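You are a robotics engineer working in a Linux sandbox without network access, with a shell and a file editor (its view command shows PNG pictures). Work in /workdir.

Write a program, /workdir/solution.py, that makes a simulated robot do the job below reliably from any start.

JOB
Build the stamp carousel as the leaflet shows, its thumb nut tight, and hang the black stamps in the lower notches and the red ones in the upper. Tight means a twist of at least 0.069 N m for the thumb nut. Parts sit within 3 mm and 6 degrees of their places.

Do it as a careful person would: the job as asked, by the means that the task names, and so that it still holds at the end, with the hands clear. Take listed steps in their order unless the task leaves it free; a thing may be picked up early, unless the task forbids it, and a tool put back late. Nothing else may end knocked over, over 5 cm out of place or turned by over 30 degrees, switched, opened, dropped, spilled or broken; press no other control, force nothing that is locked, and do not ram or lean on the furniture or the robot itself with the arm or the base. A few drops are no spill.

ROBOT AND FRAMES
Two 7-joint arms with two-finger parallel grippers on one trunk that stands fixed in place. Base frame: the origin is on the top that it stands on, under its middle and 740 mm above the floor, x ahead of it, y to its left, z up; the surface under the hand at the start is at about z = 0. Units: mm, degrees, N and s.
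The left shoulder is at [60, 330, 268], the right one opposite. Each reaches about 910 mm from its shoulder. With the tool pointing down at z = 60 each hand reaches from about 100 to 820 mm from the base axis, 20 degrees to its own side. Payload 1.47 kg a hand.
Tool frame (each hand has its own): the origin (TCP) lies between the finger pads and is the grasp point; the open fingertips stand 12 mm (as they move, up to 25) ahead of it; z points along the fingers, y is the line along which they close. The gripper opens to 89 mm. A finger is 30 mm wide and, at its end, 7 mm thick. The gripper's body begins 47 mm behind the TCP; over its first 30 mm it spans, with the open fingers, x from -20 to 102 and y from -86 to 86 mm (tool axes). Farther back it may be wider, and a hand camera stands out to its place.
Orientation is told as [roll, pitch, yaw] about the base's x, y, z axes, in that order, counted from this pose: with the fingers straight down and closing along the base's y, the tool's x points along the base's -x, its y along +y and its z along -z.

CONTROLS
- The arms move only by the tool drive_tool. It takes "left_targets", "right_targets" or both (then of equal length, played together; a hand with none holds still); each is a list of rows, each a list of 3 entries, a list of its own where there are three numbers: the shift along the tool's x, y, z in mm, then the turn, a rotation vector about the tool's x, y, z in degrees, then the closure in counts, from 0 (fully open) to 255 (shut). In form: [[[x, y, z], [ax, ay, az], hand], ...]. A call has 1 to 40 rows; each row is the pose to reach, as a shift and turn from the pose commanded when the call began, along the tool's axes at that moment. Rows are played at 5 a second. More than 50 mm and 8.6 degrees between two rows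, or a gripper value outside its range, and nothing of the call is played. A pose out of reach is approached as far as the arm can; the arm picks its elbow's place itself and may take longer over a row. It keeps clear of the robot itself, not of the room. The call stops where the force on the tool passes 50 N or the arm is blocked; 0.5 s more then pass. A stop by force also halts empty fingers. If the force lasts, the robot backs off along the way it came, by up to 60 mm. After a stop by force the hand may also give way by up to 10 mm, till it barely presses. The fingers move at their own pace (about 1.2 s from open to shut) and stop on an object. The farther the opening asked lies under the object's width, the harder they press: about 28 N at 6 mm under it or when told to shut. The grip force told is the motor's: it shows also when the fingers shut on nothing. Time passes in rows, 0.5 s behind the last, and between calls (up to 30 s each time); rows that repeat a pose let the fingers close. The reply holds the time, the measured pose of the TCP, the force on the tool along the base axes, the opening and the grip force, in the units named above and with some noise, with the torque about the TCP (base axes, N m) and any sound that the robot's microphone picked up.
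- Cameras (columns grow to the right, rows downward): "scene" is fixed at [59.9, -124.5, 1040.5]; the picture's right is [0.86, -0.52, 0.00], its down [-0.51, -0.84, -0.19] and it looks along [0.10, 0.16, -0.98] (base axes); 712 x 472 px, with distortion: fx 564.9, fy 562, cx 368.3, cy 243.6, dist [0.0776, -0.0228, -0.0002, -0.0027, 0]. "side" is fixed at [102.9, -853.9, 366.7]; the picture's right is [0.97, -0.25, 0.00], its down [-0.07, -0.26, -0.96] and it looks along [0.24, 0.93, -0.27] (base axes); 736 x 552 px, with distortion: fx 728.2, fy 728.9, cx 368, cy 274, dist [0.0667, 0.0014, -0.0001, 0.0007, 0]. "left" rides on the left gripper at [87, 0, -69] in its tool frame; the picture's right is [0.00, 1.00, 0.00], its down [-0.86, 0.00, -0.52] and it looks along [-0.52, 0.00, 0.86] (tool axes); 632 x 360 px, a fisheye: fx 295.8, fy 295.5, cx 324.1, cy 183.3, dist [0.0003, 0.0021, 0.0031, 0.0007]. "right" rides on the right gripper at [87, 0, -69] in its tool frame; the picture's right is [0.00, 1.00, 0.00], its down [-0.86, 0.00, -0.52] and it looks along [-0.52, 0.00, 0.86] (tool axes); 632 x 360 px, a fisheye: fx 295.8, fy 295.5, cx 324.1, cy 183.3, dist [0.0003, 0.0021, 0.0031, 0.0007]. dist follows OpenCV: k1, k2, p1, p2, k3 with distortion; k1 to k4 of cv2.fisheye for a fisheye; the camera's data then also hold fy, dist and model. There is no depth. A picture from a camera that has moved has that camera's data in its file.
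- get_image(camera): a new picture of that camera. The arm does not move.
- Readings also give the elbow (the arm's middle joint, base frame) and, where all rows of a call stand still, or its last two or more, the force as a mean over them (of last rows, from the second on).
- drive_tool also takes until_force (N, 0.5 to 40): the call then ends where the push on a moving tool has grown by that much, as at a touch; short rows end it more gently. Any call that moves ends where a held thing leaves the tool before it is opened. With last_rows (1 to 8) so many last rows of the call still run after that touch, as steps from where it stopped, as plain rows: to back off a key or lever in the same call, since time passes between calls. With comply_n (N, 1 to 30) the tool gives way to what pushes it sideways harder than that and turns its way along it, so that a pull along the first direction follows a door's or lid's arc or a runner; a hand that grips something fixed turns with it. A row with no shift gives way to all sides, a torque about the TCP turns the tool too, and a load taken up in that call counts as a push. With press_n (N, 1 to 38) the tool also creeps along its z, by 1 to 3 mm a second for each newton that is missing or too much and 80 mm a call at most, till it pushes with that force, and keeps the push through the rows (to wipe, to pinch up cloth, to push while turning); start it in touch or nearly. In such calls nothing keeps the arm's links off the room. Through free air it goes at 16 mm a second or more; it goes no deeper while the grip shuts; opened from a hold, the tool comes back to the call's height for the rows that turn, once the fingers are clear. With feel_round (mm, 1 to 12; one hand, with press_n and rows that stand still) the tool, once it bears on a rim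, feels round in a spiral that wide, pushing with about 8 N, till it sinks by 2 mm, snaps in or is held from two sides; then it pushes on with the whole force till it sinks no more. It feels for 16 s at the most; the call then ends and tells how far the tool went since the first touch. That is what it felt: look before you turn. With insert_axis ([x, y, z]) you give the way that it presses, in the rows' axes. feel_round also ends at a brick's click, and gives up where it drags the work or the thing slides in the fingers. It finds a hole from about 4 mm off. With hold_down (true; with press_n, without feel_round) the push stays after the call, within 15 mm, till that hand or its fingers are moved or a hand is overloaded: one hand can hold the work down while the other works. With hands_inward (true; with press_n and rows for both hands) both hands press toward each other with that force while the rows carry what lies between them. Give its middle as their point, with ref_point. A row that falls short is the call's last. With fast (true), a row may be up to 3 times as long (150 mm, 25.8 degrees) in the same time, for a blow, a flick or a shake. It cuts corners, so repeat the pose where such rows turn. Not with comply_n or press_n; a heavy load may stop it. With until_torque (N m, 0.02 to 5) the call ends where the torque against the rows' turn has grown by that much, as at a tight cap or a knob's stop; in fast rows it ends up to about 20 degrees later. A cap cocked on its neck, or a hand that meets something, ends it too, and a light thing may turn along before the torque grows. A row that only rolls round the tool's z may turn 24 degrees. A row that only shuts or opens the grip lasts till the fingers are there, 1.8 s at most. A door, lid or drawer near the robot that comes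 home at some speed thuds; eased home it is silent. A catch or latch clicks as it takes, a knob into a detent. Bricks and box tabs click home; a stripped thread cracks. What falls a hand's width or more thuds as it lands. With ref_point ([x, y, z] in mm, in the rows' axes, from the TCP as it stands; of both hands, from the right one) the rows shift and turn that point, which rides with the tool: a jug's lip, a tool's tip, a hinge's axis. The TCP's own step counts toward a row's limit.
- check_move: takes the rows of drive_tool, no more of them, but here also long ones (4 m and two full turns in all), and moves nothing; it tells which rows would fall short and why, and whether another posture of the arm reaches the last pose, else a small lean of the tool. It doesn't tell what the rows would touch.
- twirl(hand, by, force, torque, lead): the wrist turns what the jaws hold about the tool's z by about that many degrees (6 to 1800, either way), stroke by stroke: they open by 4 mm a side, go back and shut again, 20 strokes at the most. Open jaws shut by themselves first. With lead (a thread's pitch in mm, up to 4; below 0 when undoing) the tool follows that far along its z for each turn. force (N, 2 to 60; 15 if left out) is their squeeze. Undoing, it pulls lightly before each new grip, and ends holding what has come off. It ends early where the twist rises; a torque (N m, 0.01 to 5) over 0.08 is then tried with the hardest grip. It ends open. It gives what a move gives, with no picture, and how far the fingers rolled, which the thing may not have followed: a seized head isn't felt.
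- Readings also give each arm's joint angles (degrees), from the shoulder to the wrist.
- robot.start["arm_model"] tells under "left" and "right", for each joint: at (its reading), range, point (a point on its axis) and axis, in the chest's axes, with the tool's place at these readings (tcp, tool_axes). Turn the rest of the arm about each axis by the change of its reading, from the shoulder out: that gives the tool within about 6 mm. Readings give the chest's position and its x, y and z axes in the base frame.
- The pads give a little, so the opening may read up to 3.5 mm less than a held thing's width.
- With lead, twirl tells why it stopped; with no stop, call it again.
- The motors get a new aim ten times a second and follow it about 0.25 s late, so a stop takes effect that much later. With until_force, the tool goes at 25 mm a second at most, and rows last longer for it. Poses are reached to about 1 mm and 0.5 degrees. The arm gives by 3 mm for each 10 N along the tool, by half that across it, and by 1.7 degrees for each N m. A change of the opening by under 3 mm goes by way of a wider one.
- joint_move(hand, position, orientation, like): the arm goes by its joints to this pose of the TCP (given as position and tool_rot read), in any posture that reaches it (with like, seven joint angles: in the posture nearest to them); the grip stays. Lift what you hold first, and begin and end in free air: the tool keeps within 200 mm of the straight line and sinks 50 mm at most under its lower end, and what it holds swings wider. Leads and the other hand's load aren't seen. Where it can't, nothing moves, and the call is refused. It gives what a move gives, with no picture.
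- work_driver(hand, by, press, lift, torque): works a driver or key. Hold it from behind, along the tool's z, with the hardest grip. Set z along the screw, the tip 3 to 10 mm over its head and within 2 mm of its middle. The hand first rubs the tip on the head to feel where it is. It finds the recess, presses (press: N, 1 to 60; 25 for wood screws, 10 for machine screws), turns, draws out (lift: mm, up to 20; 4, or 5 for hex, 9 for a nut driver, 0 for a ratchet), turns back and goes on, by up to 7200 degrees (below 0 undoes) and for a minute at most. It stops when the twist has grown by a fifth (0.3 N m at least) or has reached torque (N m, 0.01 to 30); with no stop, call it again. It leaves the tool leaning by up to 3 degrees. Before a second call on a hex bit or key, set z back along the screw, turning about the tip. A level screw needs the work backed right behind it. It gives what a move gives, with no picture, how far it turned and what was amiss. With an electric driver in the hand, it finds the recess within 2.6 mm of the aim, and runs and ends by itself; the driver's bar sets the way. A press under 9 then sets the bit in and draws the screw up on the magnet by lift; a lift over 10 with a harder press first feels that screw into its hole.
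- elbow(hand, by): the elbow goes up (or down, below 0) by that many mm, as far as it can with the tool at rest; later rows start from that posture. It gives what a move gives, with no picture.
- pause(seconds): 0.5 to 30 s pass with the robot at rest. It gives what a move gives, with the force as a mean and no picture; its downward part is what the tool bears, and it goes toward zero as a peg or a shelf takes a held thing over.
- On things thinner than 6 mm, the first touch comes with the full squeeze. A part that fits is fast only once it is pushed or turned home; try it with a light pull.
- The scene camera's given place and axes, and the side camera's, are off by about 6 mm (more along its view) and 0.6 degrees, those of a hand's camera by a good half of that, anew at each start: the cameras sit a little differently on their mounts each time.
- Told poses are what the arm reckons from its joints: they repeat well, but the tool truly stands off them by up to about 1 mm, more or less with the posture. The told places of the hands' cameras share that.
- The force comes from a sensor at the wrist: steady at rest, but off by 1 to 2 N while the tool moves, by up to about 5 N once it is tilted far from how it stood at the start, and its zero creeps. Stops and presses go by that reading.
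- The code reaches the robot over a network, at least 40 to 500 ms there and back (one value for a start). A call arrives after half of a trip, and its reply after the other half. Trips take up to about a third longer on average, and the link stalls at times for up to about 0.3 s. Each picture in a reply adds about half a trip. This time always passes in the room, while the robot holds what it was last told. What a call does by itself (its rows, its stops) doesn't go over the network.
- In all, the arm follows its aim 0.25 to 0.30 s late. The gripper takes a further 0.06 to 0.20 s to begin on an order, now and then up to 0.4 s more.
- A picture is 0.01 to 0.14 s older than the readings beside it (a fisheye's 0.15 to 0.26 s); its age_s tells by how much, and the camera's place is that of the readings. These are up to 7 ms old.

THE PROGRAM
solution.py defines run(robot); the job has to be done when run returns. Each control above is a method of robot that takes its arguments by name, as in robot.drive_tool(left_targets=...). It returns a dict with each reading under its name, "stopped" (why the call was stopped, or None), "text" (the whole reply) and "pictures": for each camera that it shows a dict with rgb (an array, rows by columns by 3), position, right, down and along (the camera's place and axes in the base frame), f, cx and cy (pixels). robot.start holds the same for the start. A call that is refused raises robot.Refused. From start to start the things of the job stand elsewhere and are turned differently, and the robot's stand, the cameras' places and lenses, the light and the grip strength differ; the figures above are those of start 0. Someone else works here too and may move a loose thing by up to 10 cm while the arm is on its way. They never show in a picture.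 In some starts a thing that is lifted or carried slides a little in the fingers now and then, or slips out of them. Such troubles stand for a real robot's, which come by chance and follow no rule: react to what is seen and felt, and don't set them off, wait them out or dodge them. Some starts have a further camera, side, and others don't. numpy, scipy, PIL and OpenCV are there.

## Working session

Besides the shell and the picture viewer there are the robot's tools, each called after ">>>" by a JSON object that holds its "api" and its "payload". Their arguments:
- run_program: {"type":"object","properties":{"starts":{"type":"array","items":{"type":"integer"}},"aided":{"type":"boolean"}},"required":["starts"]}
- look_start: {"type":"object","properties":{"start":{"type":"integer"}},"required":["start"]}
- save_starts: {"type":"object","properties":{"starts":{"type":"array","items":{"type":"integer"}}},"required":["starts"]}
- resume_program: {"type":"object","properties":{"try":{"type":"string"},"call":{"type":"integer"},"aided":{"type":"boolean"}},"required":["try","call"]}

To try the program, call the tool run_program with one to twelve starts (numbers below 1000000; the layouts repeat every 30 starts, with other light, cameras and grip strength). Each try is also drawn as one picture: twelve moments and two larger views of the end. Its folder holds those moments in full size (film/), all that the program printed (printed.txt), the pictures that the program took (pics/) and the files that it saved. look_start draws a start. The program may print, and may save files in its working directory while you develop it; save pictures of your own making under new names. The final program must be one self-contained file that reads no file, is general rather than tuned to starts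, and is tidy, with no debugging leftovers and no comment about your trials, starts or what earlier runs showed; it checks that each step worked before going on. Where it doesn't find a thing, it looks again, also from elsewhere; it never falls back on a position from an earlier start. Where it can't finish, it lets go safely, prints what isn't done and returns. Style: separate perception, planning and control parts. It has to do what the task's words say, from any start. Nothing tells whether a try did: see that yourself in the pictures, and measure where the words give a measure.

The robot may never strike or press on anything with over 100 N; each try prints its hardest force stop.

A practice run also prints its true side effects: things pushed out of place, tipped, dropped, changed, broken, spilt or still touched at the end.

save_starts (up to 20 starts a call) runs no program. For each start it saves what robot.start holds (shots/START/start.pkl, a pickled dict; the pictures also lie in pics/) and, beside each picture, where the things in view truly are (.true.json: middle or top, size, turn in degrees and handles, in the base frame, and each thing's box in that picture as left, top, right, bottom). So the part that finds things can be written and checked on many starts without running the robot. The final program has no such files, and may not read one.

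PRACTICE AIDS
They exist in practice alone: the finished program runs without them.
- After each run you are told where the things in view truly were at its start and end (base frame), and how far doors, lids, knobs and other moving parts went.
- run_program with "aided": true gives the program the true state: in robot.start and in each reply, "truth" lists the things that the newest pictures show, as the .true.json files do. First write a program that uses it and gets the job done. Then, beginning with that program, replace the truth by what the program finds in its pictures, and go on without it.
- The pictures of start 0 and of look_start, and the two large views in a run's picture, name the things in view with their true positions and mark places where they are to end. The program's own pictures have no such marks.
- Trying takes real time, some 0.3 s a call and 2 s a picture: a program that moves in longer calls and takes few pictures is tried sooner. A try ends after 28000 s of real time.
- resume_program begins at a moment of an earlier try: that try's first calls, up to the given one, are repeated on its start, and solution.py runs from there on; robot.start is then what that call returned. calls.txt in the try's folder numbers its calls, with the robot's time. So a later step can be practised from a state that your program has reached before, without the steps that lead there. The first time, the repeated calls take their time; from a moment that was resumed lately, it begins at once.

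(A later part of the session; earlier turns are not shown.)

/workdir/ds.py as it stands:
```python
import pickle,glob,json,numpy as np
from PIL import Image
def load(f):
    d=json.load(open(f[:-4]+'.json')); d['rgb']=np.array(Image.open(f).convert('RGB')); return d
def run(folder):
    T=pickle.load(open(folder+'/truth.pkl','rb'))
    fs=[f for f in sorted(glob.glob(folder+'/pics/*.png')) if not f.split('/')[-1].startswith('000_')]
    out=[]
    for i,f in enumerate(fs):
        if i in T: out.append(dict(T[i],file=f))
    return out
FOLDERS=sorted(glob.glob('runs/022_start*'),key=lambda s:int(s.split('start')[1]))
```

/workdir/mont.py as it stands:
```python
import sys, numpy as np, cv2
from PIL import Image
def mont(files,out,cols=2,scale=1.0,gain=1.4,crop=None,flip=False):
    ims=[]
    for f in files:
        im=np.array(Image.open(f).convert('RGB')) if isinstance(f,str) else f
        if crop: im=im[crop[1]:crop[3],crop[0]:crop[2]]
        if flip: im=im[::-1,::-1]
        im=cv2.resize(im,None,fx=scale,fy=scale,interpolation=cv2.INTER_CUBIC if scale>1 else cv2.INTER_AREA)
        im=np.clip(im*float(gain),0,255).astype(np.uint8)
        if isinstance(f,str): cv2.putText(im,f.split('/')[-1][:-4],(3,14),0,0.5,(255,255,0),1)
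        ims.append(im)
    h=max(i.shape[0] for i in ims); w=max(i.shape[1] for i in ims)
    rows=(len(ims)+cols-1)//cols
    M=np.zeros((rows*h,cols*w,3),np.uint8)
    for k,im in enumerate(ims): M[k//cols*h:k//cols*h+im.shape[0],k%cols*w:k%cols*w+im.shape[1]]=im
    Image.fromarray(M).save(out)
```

```bash
cd /workdir && cat src/c_planning.py
```

```text
# ======================================================================================
# Planning: grips, free places and clear paths
# ======================================================================================

SAFE_HEIGHT = 330.0
POST_TOP = BOARD_TOP + FOOT.height
LEAST_TILT, MOST_TILT = -60.0, 48.0
SIGNS = {'left': 1, 'right': -1}

# Each arm's way out of the other's reach, from beside the board to its parking place.
WAY_OUT = {'left': np.array([(400, 330, 350, 120, 0), (370, 867, 350, 120, 0), (-200, 780, 380, 240, 0)], float),
           'right': np.array([(400, -330, 350, -120, 0), (370, -867, 350, -120, 0)], float)}


@dataclass
class Grip:
    """How a part is held for mounting. The tilt keeps the palm clear of the post and the discs."""
    side: str
    azimuth: float   # where the hand likes to point
    tilt: float
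    height: float    # of the gripped point on the part's axis
    width: float
    pad: tuple       # that point's place in the tool's frame
    sag: float       # how far the part may slide down unseen

    @property
    def opening(self):
        return opening_round(self.width)

    def grasp(self, azimuth):
        return Grasp(azimuth, self.tilt, self.pad, self.height, self.width, self.opening)


GRIPS = {SLEEVE: Grip('left', 250, 40, 47, 18, (-2, 0, 12), 30),
         LARGE_DISC: Grip('left', 240, 35, 12, 24, (9.6, 0, 20.8), 8),
         SMALL_DISC: Grip('left', 255, 5, 13, 24, (0, 0, 18), 8),
         NUT: Grip('right', -215, 0, 28, 31, (0, 0, 18), 8),
         BLACK_STAMP: Grip('right', -180, 15, 56, 24, (3, 0, 18), 8),
         RED_STAMP: Grip('right', -180, 15, 56, 24, (3, 0, 18), 8)}


STRAIGHT_UP = (UP * 40,)


@dataclass
class Grasp:
    """A way to take a part. A makeshift hold is good for moving it aside and no more."""
    azimuth: float
    tilt: float
    pad: tuple
    height: float
    width: float
    opening: float
    makeshift: bool = False
    way: tuple = STRAIGHT_UP   # the shifts by which the hand leaves with the part, and comes to it

    def pose(self, thing):
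        return pose_for(np.array(self.pad), thing.at(self.height), self.azimuth, self.tilt)

    def approach(self, thing):
        """The poses from a look from above down to the grasp."""
        height = thing.skin[:, 2].max() + 110 if self.way is STRAIGHT_UP else SAFE_HEIGHT - 50
        above = np.r_[(thing.middle + self.way[-1])[:2], height, self.azimuth, np.clip(self.tilt, -10, 10)]
        grasp = self.pose(thing)
        return [above, *(shifted(grasp, shift) for shift in self.way[::-1]), grasp]


def opening_round(width):
    return float(np.clip(width + 21, 45, 89))


def pose_for(tool_point, point, azimuth, tilt):
    """The pose that brings a point of the tool to a point in the room."""
    turned = np.array([0, 0, 0, azimuth, tilt], float)
    return np.r_[point - tool_axes(turned) @ tool_point, azimuth, tilt]


def shifted(pose, shift):
    return pose + np.r_[shift, 0, 0]


def raised(pose, by):
    return shifted(pose, UP * by)


def at_height(pose, height):
    return raised(pose, height - pose[2])


def backed_off(pose, by):
    return shifted(pose, -by * tool_axes(pose)[:, 2])


def righting_tilt(held):
    """The tool's tilt at which the held part stands upright."""
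    return np.degrees(np.arctan2(-held.axis[0], -held.axis[2]))


def upright_pose(held, origin, azimuth):
    return pose_for(held.origin, origin, azimuth, righting_tilt(held))


def spread(poses, step, turn):
    """Poses along the path after its first, at most step mm and turn degrees apart."""
    path = []
    for a, b in zip(poses, poses[1:]):
        count = int(max(norm((b - a)[:3]) / step, norm((b - a)[3:]) / turn)) + 1
        path.extend(np.linspace(a, b, count + 1)[1:])


def azimuths(side, near, through=None, period=15):
    """The azimuths that the wrist allows, a period apart, the nearest first."""
    through = near if through is None else through
    every = through + period * np.arange(-720 // period, 720 // period)
    return sorted(every[abs(SIGNS[side] * every - 135) <= 195], key=lambda azimuth: abs(azimuth - near))


def clearance(world, poses, gap, held=None, but=None, verge=0.0, margin=0.0):
    """The least room along the path for the hand and what it holds; below zero they touch.

    Whatever stands round the bare table counts as a steep slope that begins verge mm beyond it.
    Things count as larger by the margin; the part given as but is no obstacle.
    """
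    path = np.vstack([poses[0], *spread(poses, 8, 4)])
    balls = hand_balls(gap)
    if held is not None:
        balls = np.vstack([balls, np.c_[held.skin, np.full(len(held.skin), 6.0)]])
    points = path[:, None, :3] + balls[:, :3] @ tool_axes(path).transpose(0, 2, 1)
    points, radii = points.reshape(-1, 3), np.tile(balls[:, 3], len(path))
    height = points[:, 2]
    floor = np.where(world.board.beyond(points) < 5, BOARD_TOP, 0)
    slope = np.maximum((height - 1.5 * (world.board.off_table(points) - verge)) / 1.8, height - 255)
    room = (np.minimum(height - floor, slope) - radii).min()
    for thing in [*world.things(but), *world.pegs, *STAND]:
        near = norm(points - thing.middle) - radii < thing.shape.radius + thing.shape.height / 2 + 10
        if near.any():
            room = min(room, (distance_to(thing, points[near]) - radii[near]).min() - margin)
    return room


def detours(start, goal, post):
    """Level ways between two poses: straight, and round the post either way."""
    yield []
    (first, last), (begin, end) = zip(*[(norm((p[:3] - post)[:2]), azimuth_of(p[:3] - post)) for p in (start, goal)])
    short = wrap(end - begin)
    for sweep, facing in itertools.product((short, short - np.copysign(360, short)), (False, True)):
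        way = []
        for share in np.linspace(0, 1, int(abs(sweep) / 25) + 2):
            pose = start + share * (goal - start)
            pose[:2] = (post + heading(begin + share * sweep) * max(135, first + share * (last - first)))[:2]
            if facing:
                pose[3] = goal[3] - (1 - share) * sweep
            way.append(pose)
        yield way


def routes(world, start, goal, gap, held=None):
    """Clear paths to the goal: up, across and down. Low ones come first, so that nothing can fall far."""
    lowest, options, least = max(start[2], goal[2]), [], min(clearance(world, [start], gap, held) - 0.5, 0)
    for height in np.arange(lowest, max(lowest, SAFE_HEIGHT) + 30, 30):
        a, b = at_height(start, height), at_height(goal, height)
        for way in detours(a, b, world.post) if world.tower and held is not None else [[]]:
            length = norm(np.diff([a, *way, b], axis=0)).sum()
            options.append((height + length / 8, [a, a, *way, b, b, goal]))
    for _, route in sorted(options, key=lambda option: option[0]):
        if clearance(world, route, gap, held) > least and clearance(world, route[2:], gap, held) > 0:
            yield route


def ways_up(world, trail, gap, held, shoulder):
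    """Ways for the hand from the end of its trail into free air, the clear ones first.

    It rises where it is, after backing off, or after going back along the trail; a stretched arm draws in as it rises.
    """
    pose, blocked = trail[-1], []
    least = min(clearance(world, [pose], gap, held), 0) - 1
    for way in ([pose], [pose, backed_off(pose, 55)], *(trail[:-k - 1:-1] for k in range(2, len(trail) + 1))):
        top = at_height(way[-1], SAFE_HEIGHT)
        for end in (top, shifted(top, 80 * unit((shoulder - top[:3]) * [1, 1, 0]))):
            if clearance(world, [*way, end], gap, held) > least:
                yield [*way, end]
            else:
                blocked.append([*way, end])
    yield from blocked


def mounting_grasps(thing):
    grip = GRIPS[thing.shape]
    return [grip.grasp(azimuth) for azimuth in azimuths(grip.side, grip.azimuth) if thing.lean < UPRIGHT]


def pad_point(thing, height, tilt, aside=0.0):
    """The point of the pads that meets the part's axis at that height with the fingertips off the ground."""
    depth = 6.5 if thing.shape.notches else np.clip(thing.at(height)[2] - thing.skin[:, 2].min() - 3, 7, 11)
    x, t = np.clip(9.6 * np.clip(tilt / 35, -1, 1) + aside, -12, 12), np.radians(tilt)
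    return x, 0, 25 - (depth - (15 * np.sign(t) - x) * np.sin(t)) / np.cos(t)


def moving_grasps(thing, side):
    """Ways to take a part by its proper grip however it lies; first those from which it can be stood up."""
    grip, near = GRIPS[thing.shape], SIGNS[side] * 190
    ways = azimuths(side, near, period=30) if thing.on_end else azimuths(side, near, azimuth_of(thing.axis), 180)
    leans = [np.degrees(np.arctan2(thing.axis @ heading(azimuth), thing.axis[2])) for azimuth in ways]
    options = [(azimuth, righting - lean) for righting in (grip.tilt, 42, -57)
               for azimuth, lean in zip(ways, leans) if -58 < righting - lean < 43]
    options += [(azimuth, tilt) for tilt in ((40, -55) if thing.lean > 150 else (0, 25, -25)) for azimuth in ways]
    return [Grasp(azimuth, tilt, pad_point(thing, grip.height, tilt), grip.height, grip.width, grip.opening)
            for azimuth, tilt in options]


def pinch(thing, azimuth, tilt, height, aside):
    """A makeshift hold near that height of the part's axis, opened just enough for what comes between the fingers."""
    x, _, z = pad_point(thing, height, tilt, aside)
    local = (thing.skin - thing.at(height)) @ tool_axes(np.array([0, 0, 0, azimuth, tilt]))
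    between = local[abs(local[:, 0] + x) < 20, 1]
    width = np.ptp(between)
    return Grasp(azimuth, tilt, (x, width / 2 - between.max(), z), height, width, min(width + 14, 89), makeshift=True)


def makeshift_grasps(thing, side):
    """Any hold on a small part: across or along it, or between the two, at either end or in the middle."""
    heights = [GRIPS[thing.shape].height, *((6, thing.shape.height / 2) if thing.lying else ())]
    swings = () if thing.shape.notches else (0, 90, 20, -20, 70, -70, 45, -45)
    for aside, swing, tilt in itertools.product((0, -10, 10), swings, (0, 25, -25, 12, -12, 39, -42, -55)):
        for azimuth in azimuths(side, SIGNS[side] * 190, azimuth_of(thing.axis) + swing, 180):
            yield from (pinch(thing, azimuth, tilt, height, aside) for height in heights)


def comes_free(world, thing, way):
    """Whether a part that is shifted that way and then lifted passes the carousel and the mast."""
    def room(shifts):
        return np.array([distance_to(other, thing.skin[::2] + shifts[:, None]).min() for other in world.carousel + STAND])

    least = np.minimum(room(np.zeros((1, 3))), 0) - 1.5
    return thing not in world.loose or (room(spread([0 * UP, *way, way[-1] + UP * 200], 5, 1)) > least).all()


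def ways_out(world, thing):
    """The ways by which a part comes free: straight up, or a little up and away from the post or the mast."""
    out = min(((thing.middle - centre) * [1, 1, 0] for centre in (world.post, STAND[0].origin)), key=norm)
    ways = [(UP * lift, UP * lift + heading(azimuth_of(out) + aside) * (150 - norm(out)))
            for lift in (6, 26) for aside in (0, -25, 25) if 20 < norm(out) < 130]
    return [way for way in (STRAIGHT_UP, *ways) if comes_free(world, thing, way)]


def clear_grasps(world, thing, grasps):
    """Those of the grasps that the open hand can come to and shut in, each with its way in and out."""
    ways, failed = ways_out(world, thing), [grasp for grasp in world.misses(thing) if grasp]
    for grasp in grasps:
        if any(abs(wrap(grasp.azimuth - old.azimuth)) < 20 and abs(grasp.tilt - old.tilt) < 10 for old in failed):
            continue
        pose, but = grasp.pose(thing), None if grasp.makeshift else thing
        leeway = {'verge': 8} if grasp.makeshift else {'margin': 3 if thing in world.loose else 0}
        stages = (grasp.opening, but), ((grasp.opening + grasp.width) / 2, thing), (grasp.width, thing)
        if all(clearance(world, [pose], gap, None, passed, **leeway) > -0.5 for gap, passed in stages):
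            backward = UP * 6, UP * 6 - 120 * tool_axes(pose)[:, 2]
            for way in [*ways, backward] if grasp.makeshift and comes_free(world, thing, backward) else ways:
                path = replace(grasp, way=way).approach(thing)
                if clearance(world, [at_height(path[0], SAFE_HEIGHT), *path], grasp.opening, None, but, **leeway) > -0.5:
                    yield replace(grasp, way=way)
                    break


def neighbours(world, thing):
    """The part itself and the loose parts that may be in a hand's way to it, the nearest first."""
    gaps = {other: distance_to(other, thing.skin).min() for other in world.loose if other is not thing}
    return [thing, *sorted((other for other in gaps if gaps[other] < 90), key=gaps.get)]


def free_spots(world, shape, near):
    """Roomy places on the board, away from the carousel and not far from a point; the best first."""
    spots = world.board.grid(10, -35)
    room = np.min([norm((spots[:, None] - thing.skin[::4])[..., :2]).min(1)
                   for thing in [*world.things(), *world.pegs]], axis=0) - shape.radius
    usable = (room > 12) & (norm(spots - world.post) > 160)
    worth = np.minimum(room, 90) - 0.1 * norm(spots - near) - 0.3 * np.maximum(world.board.beyond(spots) + 90, 0)
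    chosen = []
    for spot in spots[usable][np.argsort(-worth[usable])]:
        if len(chosen) < 8 and all(norm(spot - other) > 50 for other in chosen):
            chosen.append(spot)
    return chosen


def resting_poses(world, held, side, start, gap, as_it_lay):
    """Poses that set the held part on a free spot: upright if the hand can, else lying handily."""
    tilt, near = start[4] if as_it_lay else righting_tilt(held), start[3]
    if not LEAST_TILT <= tilt <= MOST_TILT:
        lying = np.copysign(held.shape.rests[0][0], tilt)
        tilt, near = np.clip(tilt - lying, LEAST_TILT, 42), SIGNS[side] * (30 if lying > 0 else 210)
    for spot, azimuth in itertools.product(free_spots(world, held.shape, start[:3]), azimuths(side, near, period=30)):
        pose = pose_for(held.middle, spot, azimuth, tilt)
        balls = hand_balls(0)[:3]
        lowest = min(held.carried(pose[:3], tool_axes(pose)).skin[:, 2].min(),
                     (pose[2] + balls[:, :3] @ tool_axes(pose)[2] - balls[:, 3]).min())
        pose = raised(pose, BOARD_TOP - lowest)
        if clearance(world, [at_height(pose, SAFE_HEIGHT), raised(pose, 1)], opening_round(gap)) > 0:
            yield pose


def drawn_out(world, thing):
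    """The level shift that takes a held part out from between the discs; none for a part on the post."""
    out = (thing.middle - world.post) * [1, 1, 0]
    return unit(out) * max(LARGE_DISC.radius + 30 - norm(out), 0) * (norm(out) > 20)


def notch_yaw(world):
    """Where a notch of each disc is to point: along the board, and above one of the lower disc's."""
    along = azimuth_of(world.board.axes[:, 0])
    return along - turn_to(world.landmark, along)


def turn_to(thing, yaw):
    """The least turn that points one of the part's notches, if it has any, toward the yaw."""
    return wrap(yaw - thing.yaw, 360 / thing.shape.notches[0]) if thing.shape.notches else 0.0


def poses_on_post(world, held, yaw):
    """Poses that seat the held part on the post; a disc gets a notch toward the yaw."""
    grip, seat = GRIPS[held.shape], world.next_seat().origin
    ways = azimuths(grip.side, -110 if held.shape is NUT else grip.azimuth)
    if held.shape.notches:
        ways = azimuths(grip.side, grip.azimuth, yaw - yaw_in_hand(held), 360 // held.shape.notches[0])
    for azimuth in ways:
        pose = upright_pose(held, seat, azimuth)
        if clearance(world, [over_post(pose, seat, held.shape), pose], grip.opening) > -2:
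            yield pose


def yaw_in_hand(held):
    """The held part's yaw when it is upright and the tool's azimuth is zero."""
    return held.carried(np.zeros(3), tool_axes(upright_pose(held, np.zeros(3), 0))).yaw


def over_post(pose, seat, shape):
    return raised(pose, POST_TOP + 15 + GRIPS[shape].sag - seat[2])


# A stamp comes to its notch from this far out, with the disc at the middle of its neck.
ENTRY_OUT, ENTRY_UP, RELEASE_GAP = 45.0, 12.0, 40.0


def entry_of(seat):
    return seat.origin + heading(seat.yaw) * ENTRY_OUT + UP * ENTRY_UP


def poses_at_notch(world, held, notch, near):
    """Poses at the notch's entry and at its end, the hand facing the post as nearly as it can."""
    seat = world.seat_in(notch)
    for aside in (0, -15, 15, -30, 30):
        for azimuth in azimuths('right', near, seat.yaw + 180 + aside, 360):
            poses = [upright_pose(held, origin, azimuth) for origin in (entry_of(seat), seat.origin)]
            if clearance(world, poses, RELEASE_GAP) > 0:
                yield poses


def askew(world, notch):
    """Whether the stamp in the notch hangs short of its end."""
    seat = world.seat_in(notch)
    return seat.local(world.hung[notch].origin)[0] > 2.0


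def in_the_way(world, notch):
    """The loose parts that a stamp would meet on its way into the notch."""
    seat = world.seat_in(notch)
    swept = np.vstack([seat.skin + shift for shift in np.linspace(0, entry_of(seat) - seat.origin, 6)])
    return [thing for thing in world.loose if distance_to(thing, swept).min() < 12]


def poses_above(point, side, height=290.0):
    """Poses from which the hand camera sees the table round a point from three sides."""
    return [np.r_[point[:2], height, SIGNS[side] * azimuth, -10] for azimuth in (110, 190, 270)]


def close_poses(board, side):
    """Low and slanting looks at a hand's half of the board, which show how its camera sits."""
    sign = SIGNS[side]
    return [np.r_[board.place(sign * along)[:2], height, sign * azimuth, tilt]
            for along, height, azimuth, tilt in ((105, 150, 265, 35), (235, 135, 235, 0), (190, 135, 160, 20))]


def poses_round_carousel(post, side):
    """Slanting looks at the carousel from three sides, which reach under its discs."""
    return [np.r_[(post - heading(azimuth) * 130)[:2], 190, azimuth, 25]
            for azimuth in SIGNS[side] * np.array([270.0, 180.0, 90.0])]


def stations(board):
    """Points to look round for a lost part: along the board, then beside it."""
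    return [board.place(along, across) for along, across in
            ((-220, 0), (0, 0), (220, 0), (-400, 0), (400, 0), *itertools.product((-260, 0, 260), (-170, 170)))]


def places_near(centre, radius):
    return MAP[norm((MAP - centre)[..., :2]) < radius]


def resting_places(world, centre, radius):
    """Where a part's underside can be near a point: on the board, the bare table, a disc or the post."""
    flat = places_near(centre, radius)
    outside = world.board.beyond(flat)
    places = [flat[outside < 8] + UP * BOARD_TOP, flat[(outside > -8) & (world.board.off_table(flat) < 5)]]
    for disc in (thing for thing in world.things() if thing.shape.notches):
        places.append(flat[norm((flat - disc.origin)[:, :2]) < disc.shape.radius] + UP * disc.at(PLATE_TOP)[2])
    if 0 < len(world.tower) < len(STACK):
        places.append(world.post + UP * FOOT.bounds[1:, 2:])
    return np.vstack(places)
```

```bash
cd /workdir && cat src/d_control.py; cat dev.py
```

```text
# ======================================================================================
# Control: one arm with its gripper, force sensor and camera
# ======================================================================================

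class Setback(Exception):
    """A step did not go as planned."""


class Blocked(Setback):
    """The hand did not get where it was sent."""


class Arm:
    """Every move is reckoned from the measured pose, and is checked against it afterwards."""

    def __init__(self, robot, side):
        self.robot, self.side, self.reply = robot, side, robot.start
        self.chain = Chain(robot.start['arm_model'][side], robot.start['chest position'], SIGNS[side])
        self.camera = HandCamera(robot.start['pictures'][side], self.position, self.axes)
        self.opening, self.held, self.makeshift = 89.0, None, False
        self.trail = [self.pose]   # its last few stops since it came down from free air

    def reading(self, name):
        return np.array(self.reply[f'{self.side}_{name}'], float)

    @property
    def position(self):
        return self.reading('position')

    @property
    def axes(self):
        return Rotation.from_euler('xyz', self.reading('tool_rot'), degrees=True).as_matrix() * [-1, 1, -1]

    @property
    def pose(self):
        _, y, z = self.axes.T
        rough = self.chain.azimuth(self.reading('joint angles'))
        azimuth = rough + wrap(azimuth_of(y) - 90 - rough)
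        return np.r_[self.position, azimuth, np.degrees(np.arctan2(z @ heading(azimuth), -z[2]))]

    @property
    def low(self):
        return self.position[2] < SAFE_HEIGHT - 5

    @property
    def gap(self):
        return float(self.reading('finger_gap'))

    @property
    def load(self):
        """The held part in the base frame."""
        return self.held.carried(self.position, self.axes)

    def _targets(self, path=None, still=0):
        closure = int(np.clip(round((88.8 - self.opening) / 0.349), 0, 255))
        rows = [[[0, 0, 0], [0, 0, 0], closure]] * still
        for pose in () if path is None else path:
            turn = Rotation.from_matrix(self.axes.T @ tool_axes(pose)).as_rotvec(degrees=True)
            rows.append([((pose[:3] - self.position) @ self.axes).tolist(), turn.tolist(), closure])
        return {f'{self.side}_targets': rows}

    def _call(self, control, **arguments):
        """Runs a control and tells whether it was stopped."""
        try:
            self.reply = control(**arguments)
        except self.robot.Refused as refusal:
            raise Setback(f'a move was refused: {refusal}') from None
        earlier = [pose for pose in self.trail[-5:] if norm(pose - self.pose) > 8 and self.low]
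        self.trail = [*earlier, self.pose]
        if self.held is not None and ('left the tool' in (self.reply['stopped'] or '') or not self.grips(self.held)):
            name, self.held = self.held.shape.name, None
            raise Setback(f'the {name} slipped out of the fingers')
        return bool(self.reply['stopped'])

    def grips(self, thing):
        return self.gap > 5 if self.makeshift else abs(self.gap - GRIPS[thing.shape].width) < 4

    def _expect(self, pose):
        error = self.pose - pose
        if norm(error[:3]) > 6 or norm(wrap(error[3:])) > 4:
            raise Blocked(f'the {self.side} hand did not get where it was sent')

    def reaches(self, poses):
        path = spread([self.pose, *poses], 150, 45)
        try:
            return 'every row is in reach' in self.robot.check_move(**self._targets(path[:40]))['text']
        except self.robot.Refused:
            return False

    def move(self, *poses, step=40):
        """Goes through the poses in free air."""
        path = spread([self.pose, *poses], step, 8)
        for part in np.array_split(path, -(-len(path) // 40)):
            self._call(self.robot.drive_tool, **self._targets(part))
            self._expect(part[-1])

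    def hop(self, pose):
        """Goes to a high pose by the joints, which brings the elbow back upright."""
        angles = Rotation.from_matrix(tool_axes(pose) * [-1, 1, -1]).as_euler('xyz', degrees=True)
        with contextlib.suppress(Setback):
            self._call(self.robot.joint_move, hand=self.side, position=pose[:3].tolist(),
                       orientation=angles.tolist(), like=self.chain.posture(pose).tolist())
            return True
        with contextlib.suppress(Blocked):
            if self.reaches([pose]):
                self.move(pose)
                return True
        return False

    def touch(self, pose, force):
        """Goes slowly toward the pose and tells whether something stopped it.

        The sensor errs while the tool moves, so a stop counts only if it comes again at the same place.
        """
        for attempt in range(5):
            before = self.position
            if not self._call(self.robot.drive_tool, **self._targets(spread([self.pose, pose], 10, 4)),
                              until_force=force):
                self._expect(pose)
                return False
            if attempt and norm(self.position - before) < 1.5:
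                break
        return True

    def feel_for_hole(self, radius):
        self._call(self.robot.drive_tool, **self._targets(still=3), press_n=4, feel_round=radius,
                   insert_axis=(-UP @ self.axes).tolist())

    def rest(self):
        self._call(self.robot.pause, seconds=0.5)

    def look(self, board):
        self.rest()
        picture = self.robot.get_image(camera=self.side)['pictures'][self.side]
        return self.camera.view(picture, self.position, self.axes, self.gap, board)

    def set_opening(self, opening):
        self.held, self.makeshift = None, False
        if abs(opening - self.opening) > 1:
            self.opening = opening
            self._call(self.robot.drive_tool, **self._targets(still=3))

    def grasp(self, thing, grasp):
        """Shuts the fingers on the part, which they draw to their middle."""
        self.set_opening(0 if grasp.makeshift else GRIPS[thing.shape].width - 7)
        self.makeshift = grasp.makeshift
        if not self.grips(thing):
            raise Setback(f'the fingers did not find the {thing.shape.name}')
        held = thing.within(self.position, self.axes)
        self.held = held.moved([0, grasp.pad[1] - held.at(grasp.height)[1], 0])

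    def twirl(self, degrees, torque):
        """Screws on what is between the fingers and tells whether the twist rose to the torque."""
        self.held = None
        stopped = self._call(self.robot.twirl, hand=self.side, by=degrees, force=15, torque=torque, lead=THREAD_PITCH)
        self.opening = self.gap
        return stopped

    def twist(self, torque):
        """Turns the held nut on in small steps and tells whether it bore the torque twice running.

        It presses down meanwhile, so that the light foot does not turn along.
        """
        self.rest()
        slack, borne = self.reading('torque')[2], [0.0]
        while len(borne) < 18 and min(borne[-2:]) < torque:
            self._call(self.robot.drive_tool, **self._targets([self.pose - [0, 0, 0, 2.5, 0]] * 4), press_n=8)
            borne.append(self.reading('torque')[2] - slack)
        return min(borne[-2:]) >= torque
import sys,pickle,json,os,glob,time; sys.path.insert(0,'/workdir')
for _f in sorted(glob.glob('/workdir/src/[a-e]_*.py')): exec(compile(open(_f).read(),_f,'exec'))
import ds
from mont import mont
np.set_printoptions(precision=2,suppress=True,linewidth=200)
SH={'foot':FOOT,'sleeve':SLEEVE,'large':LARGE_DISC,'small':SMALL_DISC,'nut':NUT,'black':BLACK_STAMP,'red':RED_STAMP}
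def things(T):
    out=[]
    for t in T:
        s=[v for k,v in SH.items() if k in t['name']][0]
        if t['tilt']>3: continue
        out.append(Thing(s,np.array([*t['centre'][:2],t['foot_top_z'][0]],float),leaning(t['yaw'],0)))
    return out
def draw(view,W,scale=2,gain=1.3):
    im=cv2.resize(np.clip(view.rgb*gain,0,255).astype(np.uint8),None,fx=scale,fy=scale,interpolation=cv2.INTER_CUBIC)
    col=[(0,255,0),(255,0,255),(0,255,255),(0,0,255),(255,255,0),(255,255,255),(255,128,0)]
    for t in W:
        P,N,M=visible_outline(t,view,[o for o in W if o is not t])
        for u,m in zip((view.project(P)+.5)*scale-.5,M):
            if abs(u).max()<5000: cv2.circle(im,tuple((u*16).astype(int)),10,col[m],-1,cv2.LINE_AA,4)
    return im
R0=np.diag([-1.,1.,-1.])
def toolpose(e):
    l=e['last']; s=e['cam']
    return np.array(l[s+'_position'],float),Rotation.from_euler('xyz',l[s+'_tool_rot'],degrees=True).as_matrix()@R0,l[s+'_finger_gap']
_W={}
def woff(e):
    k=(e['file'].split('/pics')[0],e['cam'])
    if k not in _W:
        w=[]
        for x in ds.run(k[0]):
            if x['cam']==k[1]:
                p,R,g=toolpose(x); w.append(np.array(json.load(open(x['file'][:-4]+'.json'))['position'])-p-R@[86.68,0,-69.3])
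        _W[k]=np.median(w,0)
    return _W[k]

def finger_corners_old(gap):
    tip = np.interp(gap, [30, 45, 65, 89], [25, 23, 19, 12])
    finger = [(x, gap / 2 + y, tip - z) for x in (-15, 15) for y, z in ((-0.5, -1.5), (9, -1.5), (-0.5, 60), (19, 40))]
    link = [(x, gap / 2 + y, tip - z) for x in (-15, 18) for y, z in ((3, 45), (19, 45), (0, 80), (55, 80))]
    return [np.array(c)*[1,s,1] for c in (finger,link) for s in (-1,1)]
_B={};_C={}
def board_of(folder):
    if folder not in _B: _B[folder]=find_board(View(ds.load(ds.run(folder)[0]['file'])))
    return _B[folder]
def mkview(e,mount=np.zeros(6),bal=True):
    d=ds.load(e['file']); folder=e['file'].split('/pics')[0]
    if e['cam']!='scene': d['position']=d['position']-woff(e)
    v=View(d); v.shift(mount)
    if e['cam']!='scene':
        p,R,g=toolpose(e)
        for c in finger_corners(g): v.block(p+c@R.T)
    if bal:
        k=folder,e['cam']
        if k not in _C: _C[k]=mkview([x for x in ds.run(folder) if x['cam']==e['cam']][0],bal=False).colour_of(board_of(folder))
        v.balance(_C[k])
    return v
finger_corners=finger_hulls
BYNAME={s.name:s for s in (*PARTS,PEG)}
def unpack(t): return None if t is None else Thing(BYNAME[t[0]],t[1].copy(),t[2].copy())
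def replay(folder):
    T=pickle.load(open(folder+'/truth.pkl','rb')); fs=sorted([f for f in glob.glob(folder+'/pics/*.png') if not os.path.basename(f).startswith('000_')],key=lambda f:int(os.path.basename(f).split('_')[0]))
    return [dict(T[i],file=f) for i,f in zip(range(len(T)),fs)]
def world_of(e):
    s=e['state']; return World(Board(*s['board']),[unpack(t) for t in s['loose']],[unpack(t) for t in s['tower']],{(BYNAME[n[0]],n[1]):unpack(t) for n,t in s['hung'].items()},[unpack(t) for t in s['pegs']])
def pose_of(e):
    r=e['state']['arms'][e['cam']]['reply']; s=e['cam']
    return np.array(r[s+'_position'],float),Rotation.from_euler('xyz',r[s+'_tool_rot'],degrees=True).as_matrix()*[-1,1,-1],r[s+'_finger_gap']
def view_of(e,cal=None):
    a=(cal or e)['state']['arms'][e['cam']]; c=HandCamera.__new__(HandCamera); c.eye,c.axes,c.board_colour=a['eye'],a['axes'],a['white']
    return c.view(ds.load(e['file']),*pose_of(e),Board(*e['state']['board']))
def held_of(e):
    h=unpack(e['state']['arms'][e['cam']]['held']); return h and h.carried(*pose_of(e)[:2])
def truthing(t):
    """thing from truth incl. tilted; lean azimuth guessed from yaw"""
    s=[v for k,v in SH.items() if k in t['name']][0]
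    ax=leaning(t['yaw'],t['tilt']); return Thing(s,np.array(t['centre'],float)-ax[:,2]*s.height/2,ax)
def crop(v,p,half=50,size=240,W=(),gain=1.3):
    u=v.project(np.array(p,float)); r=max(12,int(half*v.focal[0]/norm(np.array(p)-v.eye))); sc=size/(2*r)
    M=np.array([[sc,0,size/2-sc*u[0]],[0,sc,size/2-sc*u[1]]]); im=cv2.warpAffine(np.clip(v.rgb*gain,0,255).astype(np.uint8),M,(size,size),flags=cv2.INTER_CUBIC)
    col=[(0,255,0),(255,0,255),(0,255,255),(0,0,255),(255,255,0),(255,255,255),(255,128,0),(0,128,255)]
    for t in W:
        P,N,Mt=visible_outline(t,v,[o for o in W if o is not t])
        for q,m in zip(v.project(P)@M[:,:2].T+M[:,2],Mt):
            if abs(q).max()<5000: cv2.circle(im,tuple((q*16).astype(int)),10,col[m],-1,cv2.LINE_AA,4)
    return im
def visible(v,p,m=25):
    u=v.project(np.array(p,float)); h,w=v.rgb.shape[:2]
    return m<u[0]<w-m and m<u[1]<h-m and not v.blocked[int(u[1]),int(u[0])] and ((np.array(p)-v.eye)@v.axes)[2]>0
def world_now(E,i):
    """world at image i, with the table mask recomputed by the present code"""
    w=world_of(E[i]); b=w.board; at=(norm(MAP)<130)&(MAP[...,0]>-30); bare=(b.verge<0)|at
    b.verge=MAP_STEP*(distance_transform_edt(~bare)-distance_transform_edt(bare)); return w
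def tours(E):
    """groups of consecutive take_stock looks at one centre"""
    out=[]
    for i,e in enumerate(E):
        if e['tag'].endswith('take_stock>looks'):
            p=pose_of(e)[0]
            if out and out[-1][-1]==i-1 and len(out[-1])<3 and (norm(pose_of(E[i-1])[0]-p)<5 or abs(p[2]-190)<5 and abs(pose_of(E[i-1])[0][2]-190)<5): out[-1].append(i)
            else: out.append([i])
    return out
```

```bash
cd /workdir && sed -n 1,290p src/e_job.py
```

```text
# ======================================================================================
# The job
# ======================================================================================

SEATED = 0.07   # N m: the twist that shows that the nut has come down on the disc
TIGHT = 0.14    # N m: what it then has to bear, well over the 0.069 that is asked for
MOST_STEPS, MOST_SETBACKS = 70, 16


class CannotFinish(Exception):
    """Trying again would not help."""


class Job:
    """Does the first step that is still open, and after a setback looks at the table anew."""

    def __init__(self, robot):
        self.robot, self.world, self.arm, self.overview = robot, None, None, None
        self.arms = {side: Arm(robot, side) for side in SIGNS}
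        self.unsurveyed, self.lost, self.pushed = ['right', 'left'], set(), []
        self.tight = self.measured = self.inspected = False

    def run(self):
        setbacks, trouble = 0, None
        for _ in range(MOST_STEPS):
            step = self.recover if trouble else self.next_step()
            if step is None:
                return
            try:
                step()
                trouble = None
            except Setback as setback:
                setbacks, trouble = setbacks + 1, setback
                print(f'Setback: {setback}.')
                if setbacks > MOST_SETBACKS:
                    break
        raise CannotFinish('too much went wrong')

    def next_step(self):
        if self.world is None:
            return self.begin
        if self.unsurveyed:
            return self.survey
        if len(self.world.tower) <= len(STACK):
            return self.stack
        if not self.tight:
            return self.tighten
        if self.notches_to_fill():
            return self.hang
        if not self.inspected:
            return self.inspect
        return self.push_home if self.notches_to_mend() else None

    def obtainable(self, shape):
        """Whether a part of that shape can still be taken, or is worth looking for."""
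        return self.world.at_hand(shape) or self.world.missing(shape) and shape not in self.lost

    def notches_to_fill(self):
        world = self.world
        return [notch for notch in world.notches if notch not in world.hung and self.obtainable(STAMPS_OF[notch[0]])
                and not any(map(world.hopeless, in_the_way(world, notch)))]

    def notches_to_mend(self):
        return [notch for notch in self.world.hung if askew(self.world, notch) and self.pushed.count(notch) < 2]

    def not_done(self):
        world = self.world
        if world is None or not world.tower:
            return ['nothing is built']
        things = [f'the {shape.name} is not on the post' for shape in STACK[len(world.tower) - 1:]]
        things += [] if self.tight else ['the thumb nut is not tight']
        for stamp in STAMPS_OF.values():
            count = PARTS[stamp] - sum(t.shape is stamp and not askew(world, n) for n, t in world.hung.items())
            things += [f'{count} {stamp.name}(s) not hung'] if count else []
        return things

    # ---- Getting about

    def rise(self):
        """Lifts the hand over everything; where one way is barred, it goes back and takes the next."""
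        arm = self.arm
        if not arm.low:
            return
        for way in filter(arm.reaches, ways_up(self.world, arm.trail, arm.gap, arm.held, arm.chain.points[0])):
            try:
                return arm.move(*way)
            except Blocked:
                continue
        raise Setback(f'the {arm.side} hand found no way up')

    def follow(self, poses):
        for pose in poses:
            if not self.arm.hop(pose):
                raise Setback(f'the {self.arm.side} arm found no way')

    def park(self):
        self.rise()
        self.follow(WAY_OUT[self.arm.side])
        self.arm = None

    def use(self, side):
        """Brings that arm to the board, with the other one out of its way."""
        if self.arm is not self.arms[side]:
            if self.arm is not None:
                self.park()
            self.arm = self.arms[side]
            self.follow(WAY_OUT[side][-2::-1])
        return self.arm

    def travel(self, goal, then=()):
        """Goes to the goal by a clear route from which the poses in then are in reach, if there is one."""
        arm = self.arm
        for route in itertools.islice(routes(self.world, arm.pose, goal, arm.gap, arm.held), 4):
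            if arm.reaches([*route, *then]):
                arm.move(*route, step=40 if arm.held is None else 16)
                return True
        return False

    # ---- Looking

    def look(self):
        return self.arm.look(self.world.board)

    def looks(self, poses):
        """Views from those of the poses that the hand can get to."""
        self.rise()
        self.arm.set_opening(89)
        views = []
        for pose in poses:
            high = at_height(pose, SAFE_HEIGHT)
            if (views or self.arm.hop(high)) and self.travel(pose, [high]):
                views.append(self.look())
        return views

    def begin(self):
        """Clears the view and finds the board: from above, else with a hand camera."""
        for side in ('right', 'left'):
            self.arm = self.arms[side]
            self.arm.move(at_height(self.arm.pose, max(self.arm.position[2], SAFE_HEIGHT)))
            self.park()
        self.overview = View(self.robot.get_image(camera='scene')['pictures']['scene'])
        for x, azimuth in itertools.product((300, 450), (-180, -20)):
            if find_board(self.overview) is None and self.use('right').hop(np.array([x, 0, 450, azimuth, -10.0])):
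                self.overview = self.arm.look(None)
        self.world = World(find_board(self.overview))
        if self.world.board is None:
            raise CannotFinish('the board is not to be seen')

    def survey(self):
        """Finds the parts on a hand's half of the board, and measures on them how its camera sits."""
        world, side = self.world, self.unsurveyed[0]
        camera, centre = self.use(side).camera, world.board.place(SIGNS[side] * 170)
        places = places_near(centre, 230) + UP * BOARD_TOP
        places = places[world.board.beyond(places) < 15]
        views = self.looks(poses_above(centre, side))
        bold = [shape for shape in PARTS if shape not in (NUT, SLEEVE)]
        for view in views:
            seen = World(world.board)
            find_missing(seen, [view], places, bold, SEEN)
            if seen.tower and seen.loose:
                break
        else:
            raise Setback('the parts are not to be seen')
        camera.calibrate(seen.things(), views, (10, 6, 3, 2))
        find_missing(world, views, places, bold, SEEN)
        views += self.looks(close_poses(world.board, side)) if world.tower else []
        near = [thing for thing in world.things() if norm(thing.origin - centre) < 230]
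        camera.calibrate(near, views, (8, 5, 3, 2, 2))
        find_missing(world, views, places, PARTS, SURE)
        world.pegs += [Thing(PEG, thing.origin, thing.axes) for thing in world.loose if thing.shape is SLEEVE]
        if not world.tower:
            raise Setback('the foot is not to be seen')
        align_board(world, self.overview)
        self.unsurveyed.pop(0)

    def measure_carousel(self):
        """Finds where the post stands now, from opposite sides; returns the views."""
        world, sign = self.world, SIGNS[self.arm.side]
        views = self.looks([np.r_[world.post[:2], 285, sign * azimuth, -5] for azimuth in (100, 250)])
        if not fit_carousel(world, views):
            finds = search(world.landmark.shape, views, places_near(world.post, 130) + UP * world.landmark.origin[2])
            if not finds:
                raise Setback('the carousel is not to be seen')
            world.move_carousel(finds[0][0])
        if not world.hung:
            fit_upper_disc(world, views)
        self.measured = True
        return views

    def take_stock(self, near):
        """Checks the parts round a point, and looks farther afield for those that are missing."""
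        world, side, finds = self.world, self.arm.side, []
        self.measured = False
        tours = [(centre, poses_above(centre, side)) for centre in [near, *stations(world.board)]]
        tours.insert(1, (world.post, poses_round_carousel(world.post, side)))
        for centre, poses in tours:
            views = self.looks(poses)
            if not views:
                continue
            check_loose(world, views, centre, 170)
            if norm((centre - world.post)[:2]) < 170:
                self.check_carousel(views)
            finds += find_missing(world, views, resting_places(world, centre, 170), PARTS, SURE, fallen=True)
            if centre is world.post and self.wants(SLEEVE) and self.sleeve_on_post():
                world.tower.append(world.next_seat())
            if not any(world.missing(shape) for shape in PARTS if shape not in self.lost):
                return
        adopt(world, finds, SEEN)
        self.lost = {shape for shape in PARTS if world.missing(shape)}

    def wants(self, shape):
        """Whether that shape comes next on the post and one of its kind is unaccounted for."""
        world = self.world
        return len(world.tower) <= len(STACK) and world.next_seat().shape is shape and world.missing(shape) > 0

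    def check_carousel(self, views):
        world = self.world
        fit_carousel(world, views, 2)
        if self.tight:
            check_notches(world, views)
        elif any(self.wants(shape) for shape in (LARGE_DISC, SMALL_DISC, NUT)):
            world.tower += filter(None, [part_on_post(world, views)])

    def sleeve_on_post(self):
        """A bright sleeve hardly shows on the bright post, so the fingers feel for it."""
        seat, arm = self.world.next_seat(), self.arm
        grasp = self.choose(seat, mounting_grasps(seat))
        if grasp is None:
            return False
        pose = grasp.pose(seat)
        if not self.travel(backed_off(pose, 60), [pose]) or arm.touch(pose, 5):
            raise Setback('the fingers could not get to the post')
        arm.set_opening(GRIPS[SLEEVE].width - 7)
        there = arm.grips(seat)
        self.release(GRIPS[SLEEVE].opening)
        return there

    def confirm(self, thing, views):
        """Checks in the newest view that the part is still there, and refits it to all of them."""
        others = self.world.things(thing)
        if in_view(thing, views[-1:], others):
            fitted, score = settle(thing, views[-1:], others)
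            better = score > match(thing, views[-1:], others)[0][0] + 0.1
            if score < GONE or better and norm(fitted.middle - thing.middle) > 6:
                raise Setback(f'the {thing.shape.name} is not where it was')
            thing.become(settle(fitted if better else thing, views, others)[0])

    def sight_load(self):
        """Measures how far the held part has slid and turned."""
        arm = self.arm
        if arm.held.shape is not SLEEVE:
            load, score = fit_along(arm.load, [self.look()], self.world.things(), range(-3, 14), 0.3)
            if score < 0.7 * SEEN:
                raise Setback(f'the {load.shape.name} does not sit right in the fingers')
            arm.held = load.within(arm.position, arm.axes)

    # ---- Taking and leaving

    def loose_part(self, shape):
        """The part of that shape to take next: an upright one, near the post. If none is known, looks for one."""
        world = self.world
        if not world.at_hand(shape):
            self.take_stock(self.arm.position)
            return None
        return min(world.at_hand(shape), key=lambda thing: (thing.lean > UPRIGHT, norm(thing.origin - world.post)))

    def choose(self, thing, grasps):
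        """Brings the open hand over the part, for the first grasp that is clear and in reach."""
        arm, near, failed = self.arm, False, []
        self.rise()
        for grasp in clear_grasps(self.world, thing, (g for g in grasps if (g.azimuth, g.tilt) not in failed)):
            path = grasp.approach(thing)
            high = at_height(path[0], max(SAFE_HEIGHT, path[0][2]))
            near = near or arm.hop(high)
            if near and arm.reaches([high, *path]):
                arm.set_opening(grasp.opening)
                arm.move(high)
                return grasp
            failed.append((grasp.azimuth, grasp.tilt))
            if len(failed) > (30 if near else 5):
                break
        return None

    def pick(self, thing, grasps):
        """Takes and lifts the part, looking on the way down; False if no grasp will do."""
        arm, views = self.arm, []
        grasp = self.choose(thing, grasps)
        if grasp is None:
```

```bash
cd /workdir && sed -n 291,545p src/e_job.py
```

```text
            return False
        self.world.letdowns.append((thing.moved(0), grasp))
        for stage in range(len(grasp.way) + 2):
            pose = grasp.approach(thing)[stage]
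            if stage < 2:
                arm.move(pose)
            elif arm.touch(pose, 5) and norm(arm.position - pose[:3]) > 4:
                raise Setback(f'something is in the way of the {thing.shape.name}')
            if stage == 0 or thing.shape is not SLEEVE:
                views.append(self.look())
                self.confirm(thing, views)
        arm.touch(at_height(grasp.pose(thing), arm.position[2]), 5)
        arm.grasp(thing, grasp)
        self.world.loose.remove(thing)
        self.world.letdowns.pop()
        arm.move(*(shifted(arm.pose, shift) for shift in grasp.way), step=15)
        return True

    def fetch(self, thing):
        """Takes the part as it is held for mounting; where that won't do, sets it up handily instead."""
        if self.pick(thing, mounting_grasps(thing)):
            return True
        self.rearrange(thing)
        return False

    def rearrange(self, thing):
        """Sets the part on a free spot, upright if that can be; if it is hemmed in, a neighbour instead."""
        world, sides = self.world, sorted(SIGNS, key=lambda side: side != self.arm.side)
        for part, grasps, side in itertools.product(neighbours(world, thing), (moving_grasps, makeshift_grasps), sides):
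            if any(clear_grasps(world, part, grasps(part, side))):
                self.use(side)
                if self.pick(part, grasps(part, side)):
                    return self.set_down()
        print(f'Neither hand can take the {thing.shape.name} as it seems to lie.')
        world.letdowns.append((thing.moved(0), None))
        self.take_stock(thing.middle)

    def set_down(self):
        """Sets the held part on a free spot, and looks how it rests there."""
        arm = self.arm
        for pose in itertools.islice(resting_poses(self.world, arm.held, arm.side, arm.pose, arm.gap, arm.makeshift), 30):
            if self.travel(raised(pose, 40), [pose]):
                break
        else:
            self.rise()
            raise Setback(f'there is no way to a free spot with the {arm.held.shape.name}')
        arm.touch(raised(pose, -10), 3)
        place = arm.load.middle
        arm.set_opening(opening_round(arm.gap))
        self.take_stock(place)

    def release(self, opening):
        self.arm.set_opening(opening)
        self.arm.move(backed_off(self.arm.pose, 55), step=20)

    def recover(self):
        """Frees the hand, and looks anew where it was at work."""
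        arm = self.arm
        if arm is None or self.world is None:
            return
        arm.rest()
        if arm.held is not None:
            arm.move(shifted(arm.pose, drawn_out(self.world, arm.load)), step=10)
            return self.set_down()
        arm.set_opening(max(arm.opening, min(arm.gap + 12, 89), RELEASE_GAP))
        if not self.unsurveyed:
            self.take_stock(arm.position)

    # ---- Building

    def stack(self):
        """Puts the next part on the post."""
        world, shape = self.world, self.world.next_seat().shape
        if not self.obtainable(shape):
            raise CannotFinish(f'the {shape.name} is lost or cannot be taken')
        arm = self.use(GRIPS[shape].side)
        thing = self.loose_part(shape)
        if thing is None:
            return
        self.measure_carousel()
        if not self.fetch(thing):
            return
        seat, yaw = world.next_seat().origin, notch_yaw(world)
        for pose in itertools.islice(poses_on_post(world, arm.held, yaw), 10):
            if self.travel(over_post(pose, seat, shape), [pose]):
                break
        else:
            raise Setback(f'there is no way to the post with the {shape.name}')
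        self.sight_load()
        for _ in range(2):
            pose = upright_pose(arm.held, seat, arm.pose[3] + turn_to(arm.load, yaw))
            arm.move(at_height(pose, arm.position[2] + 2))
            self.lower_onto_post(pose, seat[2])
            seat = np.r_[arm.load.origin[:2], seat[2]]
            if abs(turn_to(arm.load, yaw)) < 1.5:
                break
        self.release(GRIPS[shape].opening)
        thing = world.next_seat() if shape is SLEEVE else part_on_post(world, [self.look()])
        if thing is None:
            raise Setback(f'the {shape.name} does not show on the post')
        world.tower.append(thing)

    def lower_onto_post(self, pose, level):
        """Lowers the held part till it sits; where it catches on the post, feels for its bore."""
        arm, shape, aim = self.arm, self.arm.held.shape, pose
        allowed = {SLEEVE: GRIPS[SLEEVE].sag + 5, NUT: 12}.get(shape, 4)
        for radius in (2.5, 2.5, 4, 4, None):
            if not arm.touch(raised(aim, -6), 4):
                raise Setback(f'the {shape.name} found nothing to sit on')
            self.sight_load()
            if arm.load.origin[2] - level < allowed:
                return
            if radius:
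                caught = arm.position[2]
                arm.feel_for_hole(radius)
                sank = caught - arm.position[2] > 1.5
                aim = np.r_[arm.position[:2], pose[2:]] if sank else pose
                if not sank:
                    arm.move(raised(arm.pose, 3), at_height(pose, caught + 3), step=5)
        raise Setback(f'the {shape.name} does not go onto the post')

    def tighten(self):
        """Screws the nut down, tries its twist at rest and checks that it sits on the disc."""
        world, arm = self.world, self.use('right')
        nut, seat = world.tower[-1], world.tower[-2].at(SMALL_DISC.height)
        self.sight_nut(self.measure_carousel())
        grasp = self.choose(nut, map(GRIPS[NUT].grasp, (-110, -80, -140)))
        if grasp is None:
            raise Setback('the thumb nut is out of reach')
        arm.move(raised(grasp.pose(nut), 40))
        seated = False
        for _ in range(8):
            self.sight_nut([self.look()])
            if arm.touch(grasp.pose(nut), 5):
                raise Setback('something is in the way of the thumb nut')
            if seated:
                arm.grasp(nut, grasp)
                self.tight, seated = arm.twist(TIGHT), False
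            else:
                seated = arm.twirl(1440, SEATED)
            arm.set_opening(GRIPS[NUT].opening)
            if self.tight:
                break
            arm.move(grasp.pose(nut))
        self.release(GRIPS[NUT].opening)
        self.sight_nut(self.measure_carousel())
        if not self.tight or nut.origin[2] - seat[2] > 2.5:
            self.tight = False
            raise Setback('the thumb nut is not home')

    def sight_nut(self, views):
        world = self.world
        nut = world.tower.pop()
        found = part_on_post(world, views)
        if found is None:
            raise Setback('the thumb nut does not show on the post')
        nut.origin = np.r_[world.post[:2], found.origin[2]]
        world.tower.append(nut)

    # ---- Hanging

    def hang(self):
        """Hangs a stamp, the black ones first; what stands in front of the notch is taken or moved first."""
        world, arm = self.world, self.use('right')
        if not self.measured:
            return self.measure_carousel()
        notch = min(self.notches_to_fill(), key=lambda n: (n[0] is SMALL_DISC, len(in_the_way(world, n))))
        shape, blocking = STAMPS_OF[notch[0]], in_the_way(world, notch)
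        self.inspected = False
        if len(blocking) > 1 or blocking and blocking[0].shape is not shape:
            return self.rearrange(blocking[0])
        stamp = blocking[0] if blocking else self.loose_part(shape)
        if stamp is None or not self.fetch(stamp):
            return
        for entry, home in poses_at_notch(world, arm.held, notch, arm.pose[3]):
            if self.travel(entry, [home]):
                break
        else:
            raise Setback('there is no way to the notch')
        self.sight_load()
        arm.move(upright_pose(arm.held, entry_of(world.seat_in(notch)), arm.pose[3]))
        self.slide_home(notch)

    def slide_home(self, notch):
        """Slides the held stamp to the notch's end, lowers its knob onto the disc and checks it there."""
        world, arm = self.world, self.arm
        seat, start = world.seat_in(notch), arm.pose
        home = at_height(upright_pose(arm.held, seat.origin, start[3]), start[2])
        for aside in (0, 1.2, -1.2):
            aim = shifted(home, seat.axes[:, 1] * aside)
            if not arm.touch(aim, 2.5) or seat.local(arm.load.origin)[0] < 1.5:
                break
            arm.move(shifted(arm.pose, seat.axes[:, 0] * 2))
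            self.measured = False
        if seat.local(arm.load.origin)[0] > 6 or not arm.touch(raised(arm.pose, -ENTRY_UP - 4), 2.5):
            arm.move(at_height(arm.pose, start[2]), step=5)
            raise Setback(f'the {seat.shape.name} does not go into its notch')
        world.hung[notch] = arm.load
        self.release(RELEASE_GAP)
        stamp = stamp_in(world, notch, [self.look()])
        if stamp is None:
            raise Setback(f'the {seat.shape.name} does not show in its notch')
        world.hung[notch] = stamp

    def push_home(self):
        """Takes a stamp that hangs short of its notch's end, and slides it in."""
        world, arm, notch = self.world, self.use('right'), self.notches_to_mend()[0]
        stamp = world.hung[notch]
        self.pushed.append(notch)
        self.inspected = False
        facing = azimuths('right', -135, world.seat_in(notch).yaw + 180, 360)
        grasp = self.choose(stamp, map(GRIPS[stamp.shape].grasp, facing))
        if grasp is None:
            return
        arm.move(grasp.approach(stamp)[1])
        self.confirm(stamp, [self.look()])
        if arm.touch(grasp.pose(stamp), 5):
            raise Setback(f'something is in the way of the {stamp.shape.name}')
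        arm.grasp(world.hung.pop(notch), grasp)
        arm.move(raised(arm.pose, 4))
        self.slide_home(notch)

    def inspect(self):
        """Looks at the finished carousel from above and from three sides."""
        self.use('right')
        views = self.measure_carousel() + self.looks(poses_round_carousel(self.world.post, 'right'))
        fit_carousel(self.world, views)
        check_notches(self.world, views)
        self.inspected = True

    def leave(self):
        """Lets go of what is still held, as low as it can, and takes the hand away."""
        try:
            if self.arm is not None and self.arm.held is not None:
                self.arm.touch(at_height(self.arm.pose, BOARD_TOP), 3)
                self.release(opening_round(self.arm.gap))
            if self.arm is not None:
                self.park()
        except Setback as setback:
            print(f'Setback: {setback}.')


def run(robot):
    job = Job(robot)
    try:
        job.run()
    except CannotFinish as reason:
        print(f'Stopping: {reason}.')
    job.leave()
    left = job.not_done()
    print('Not done: ' + '; '.join(left) + '.' if left else 'The carousel is built and all ten stamps hang.')
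```

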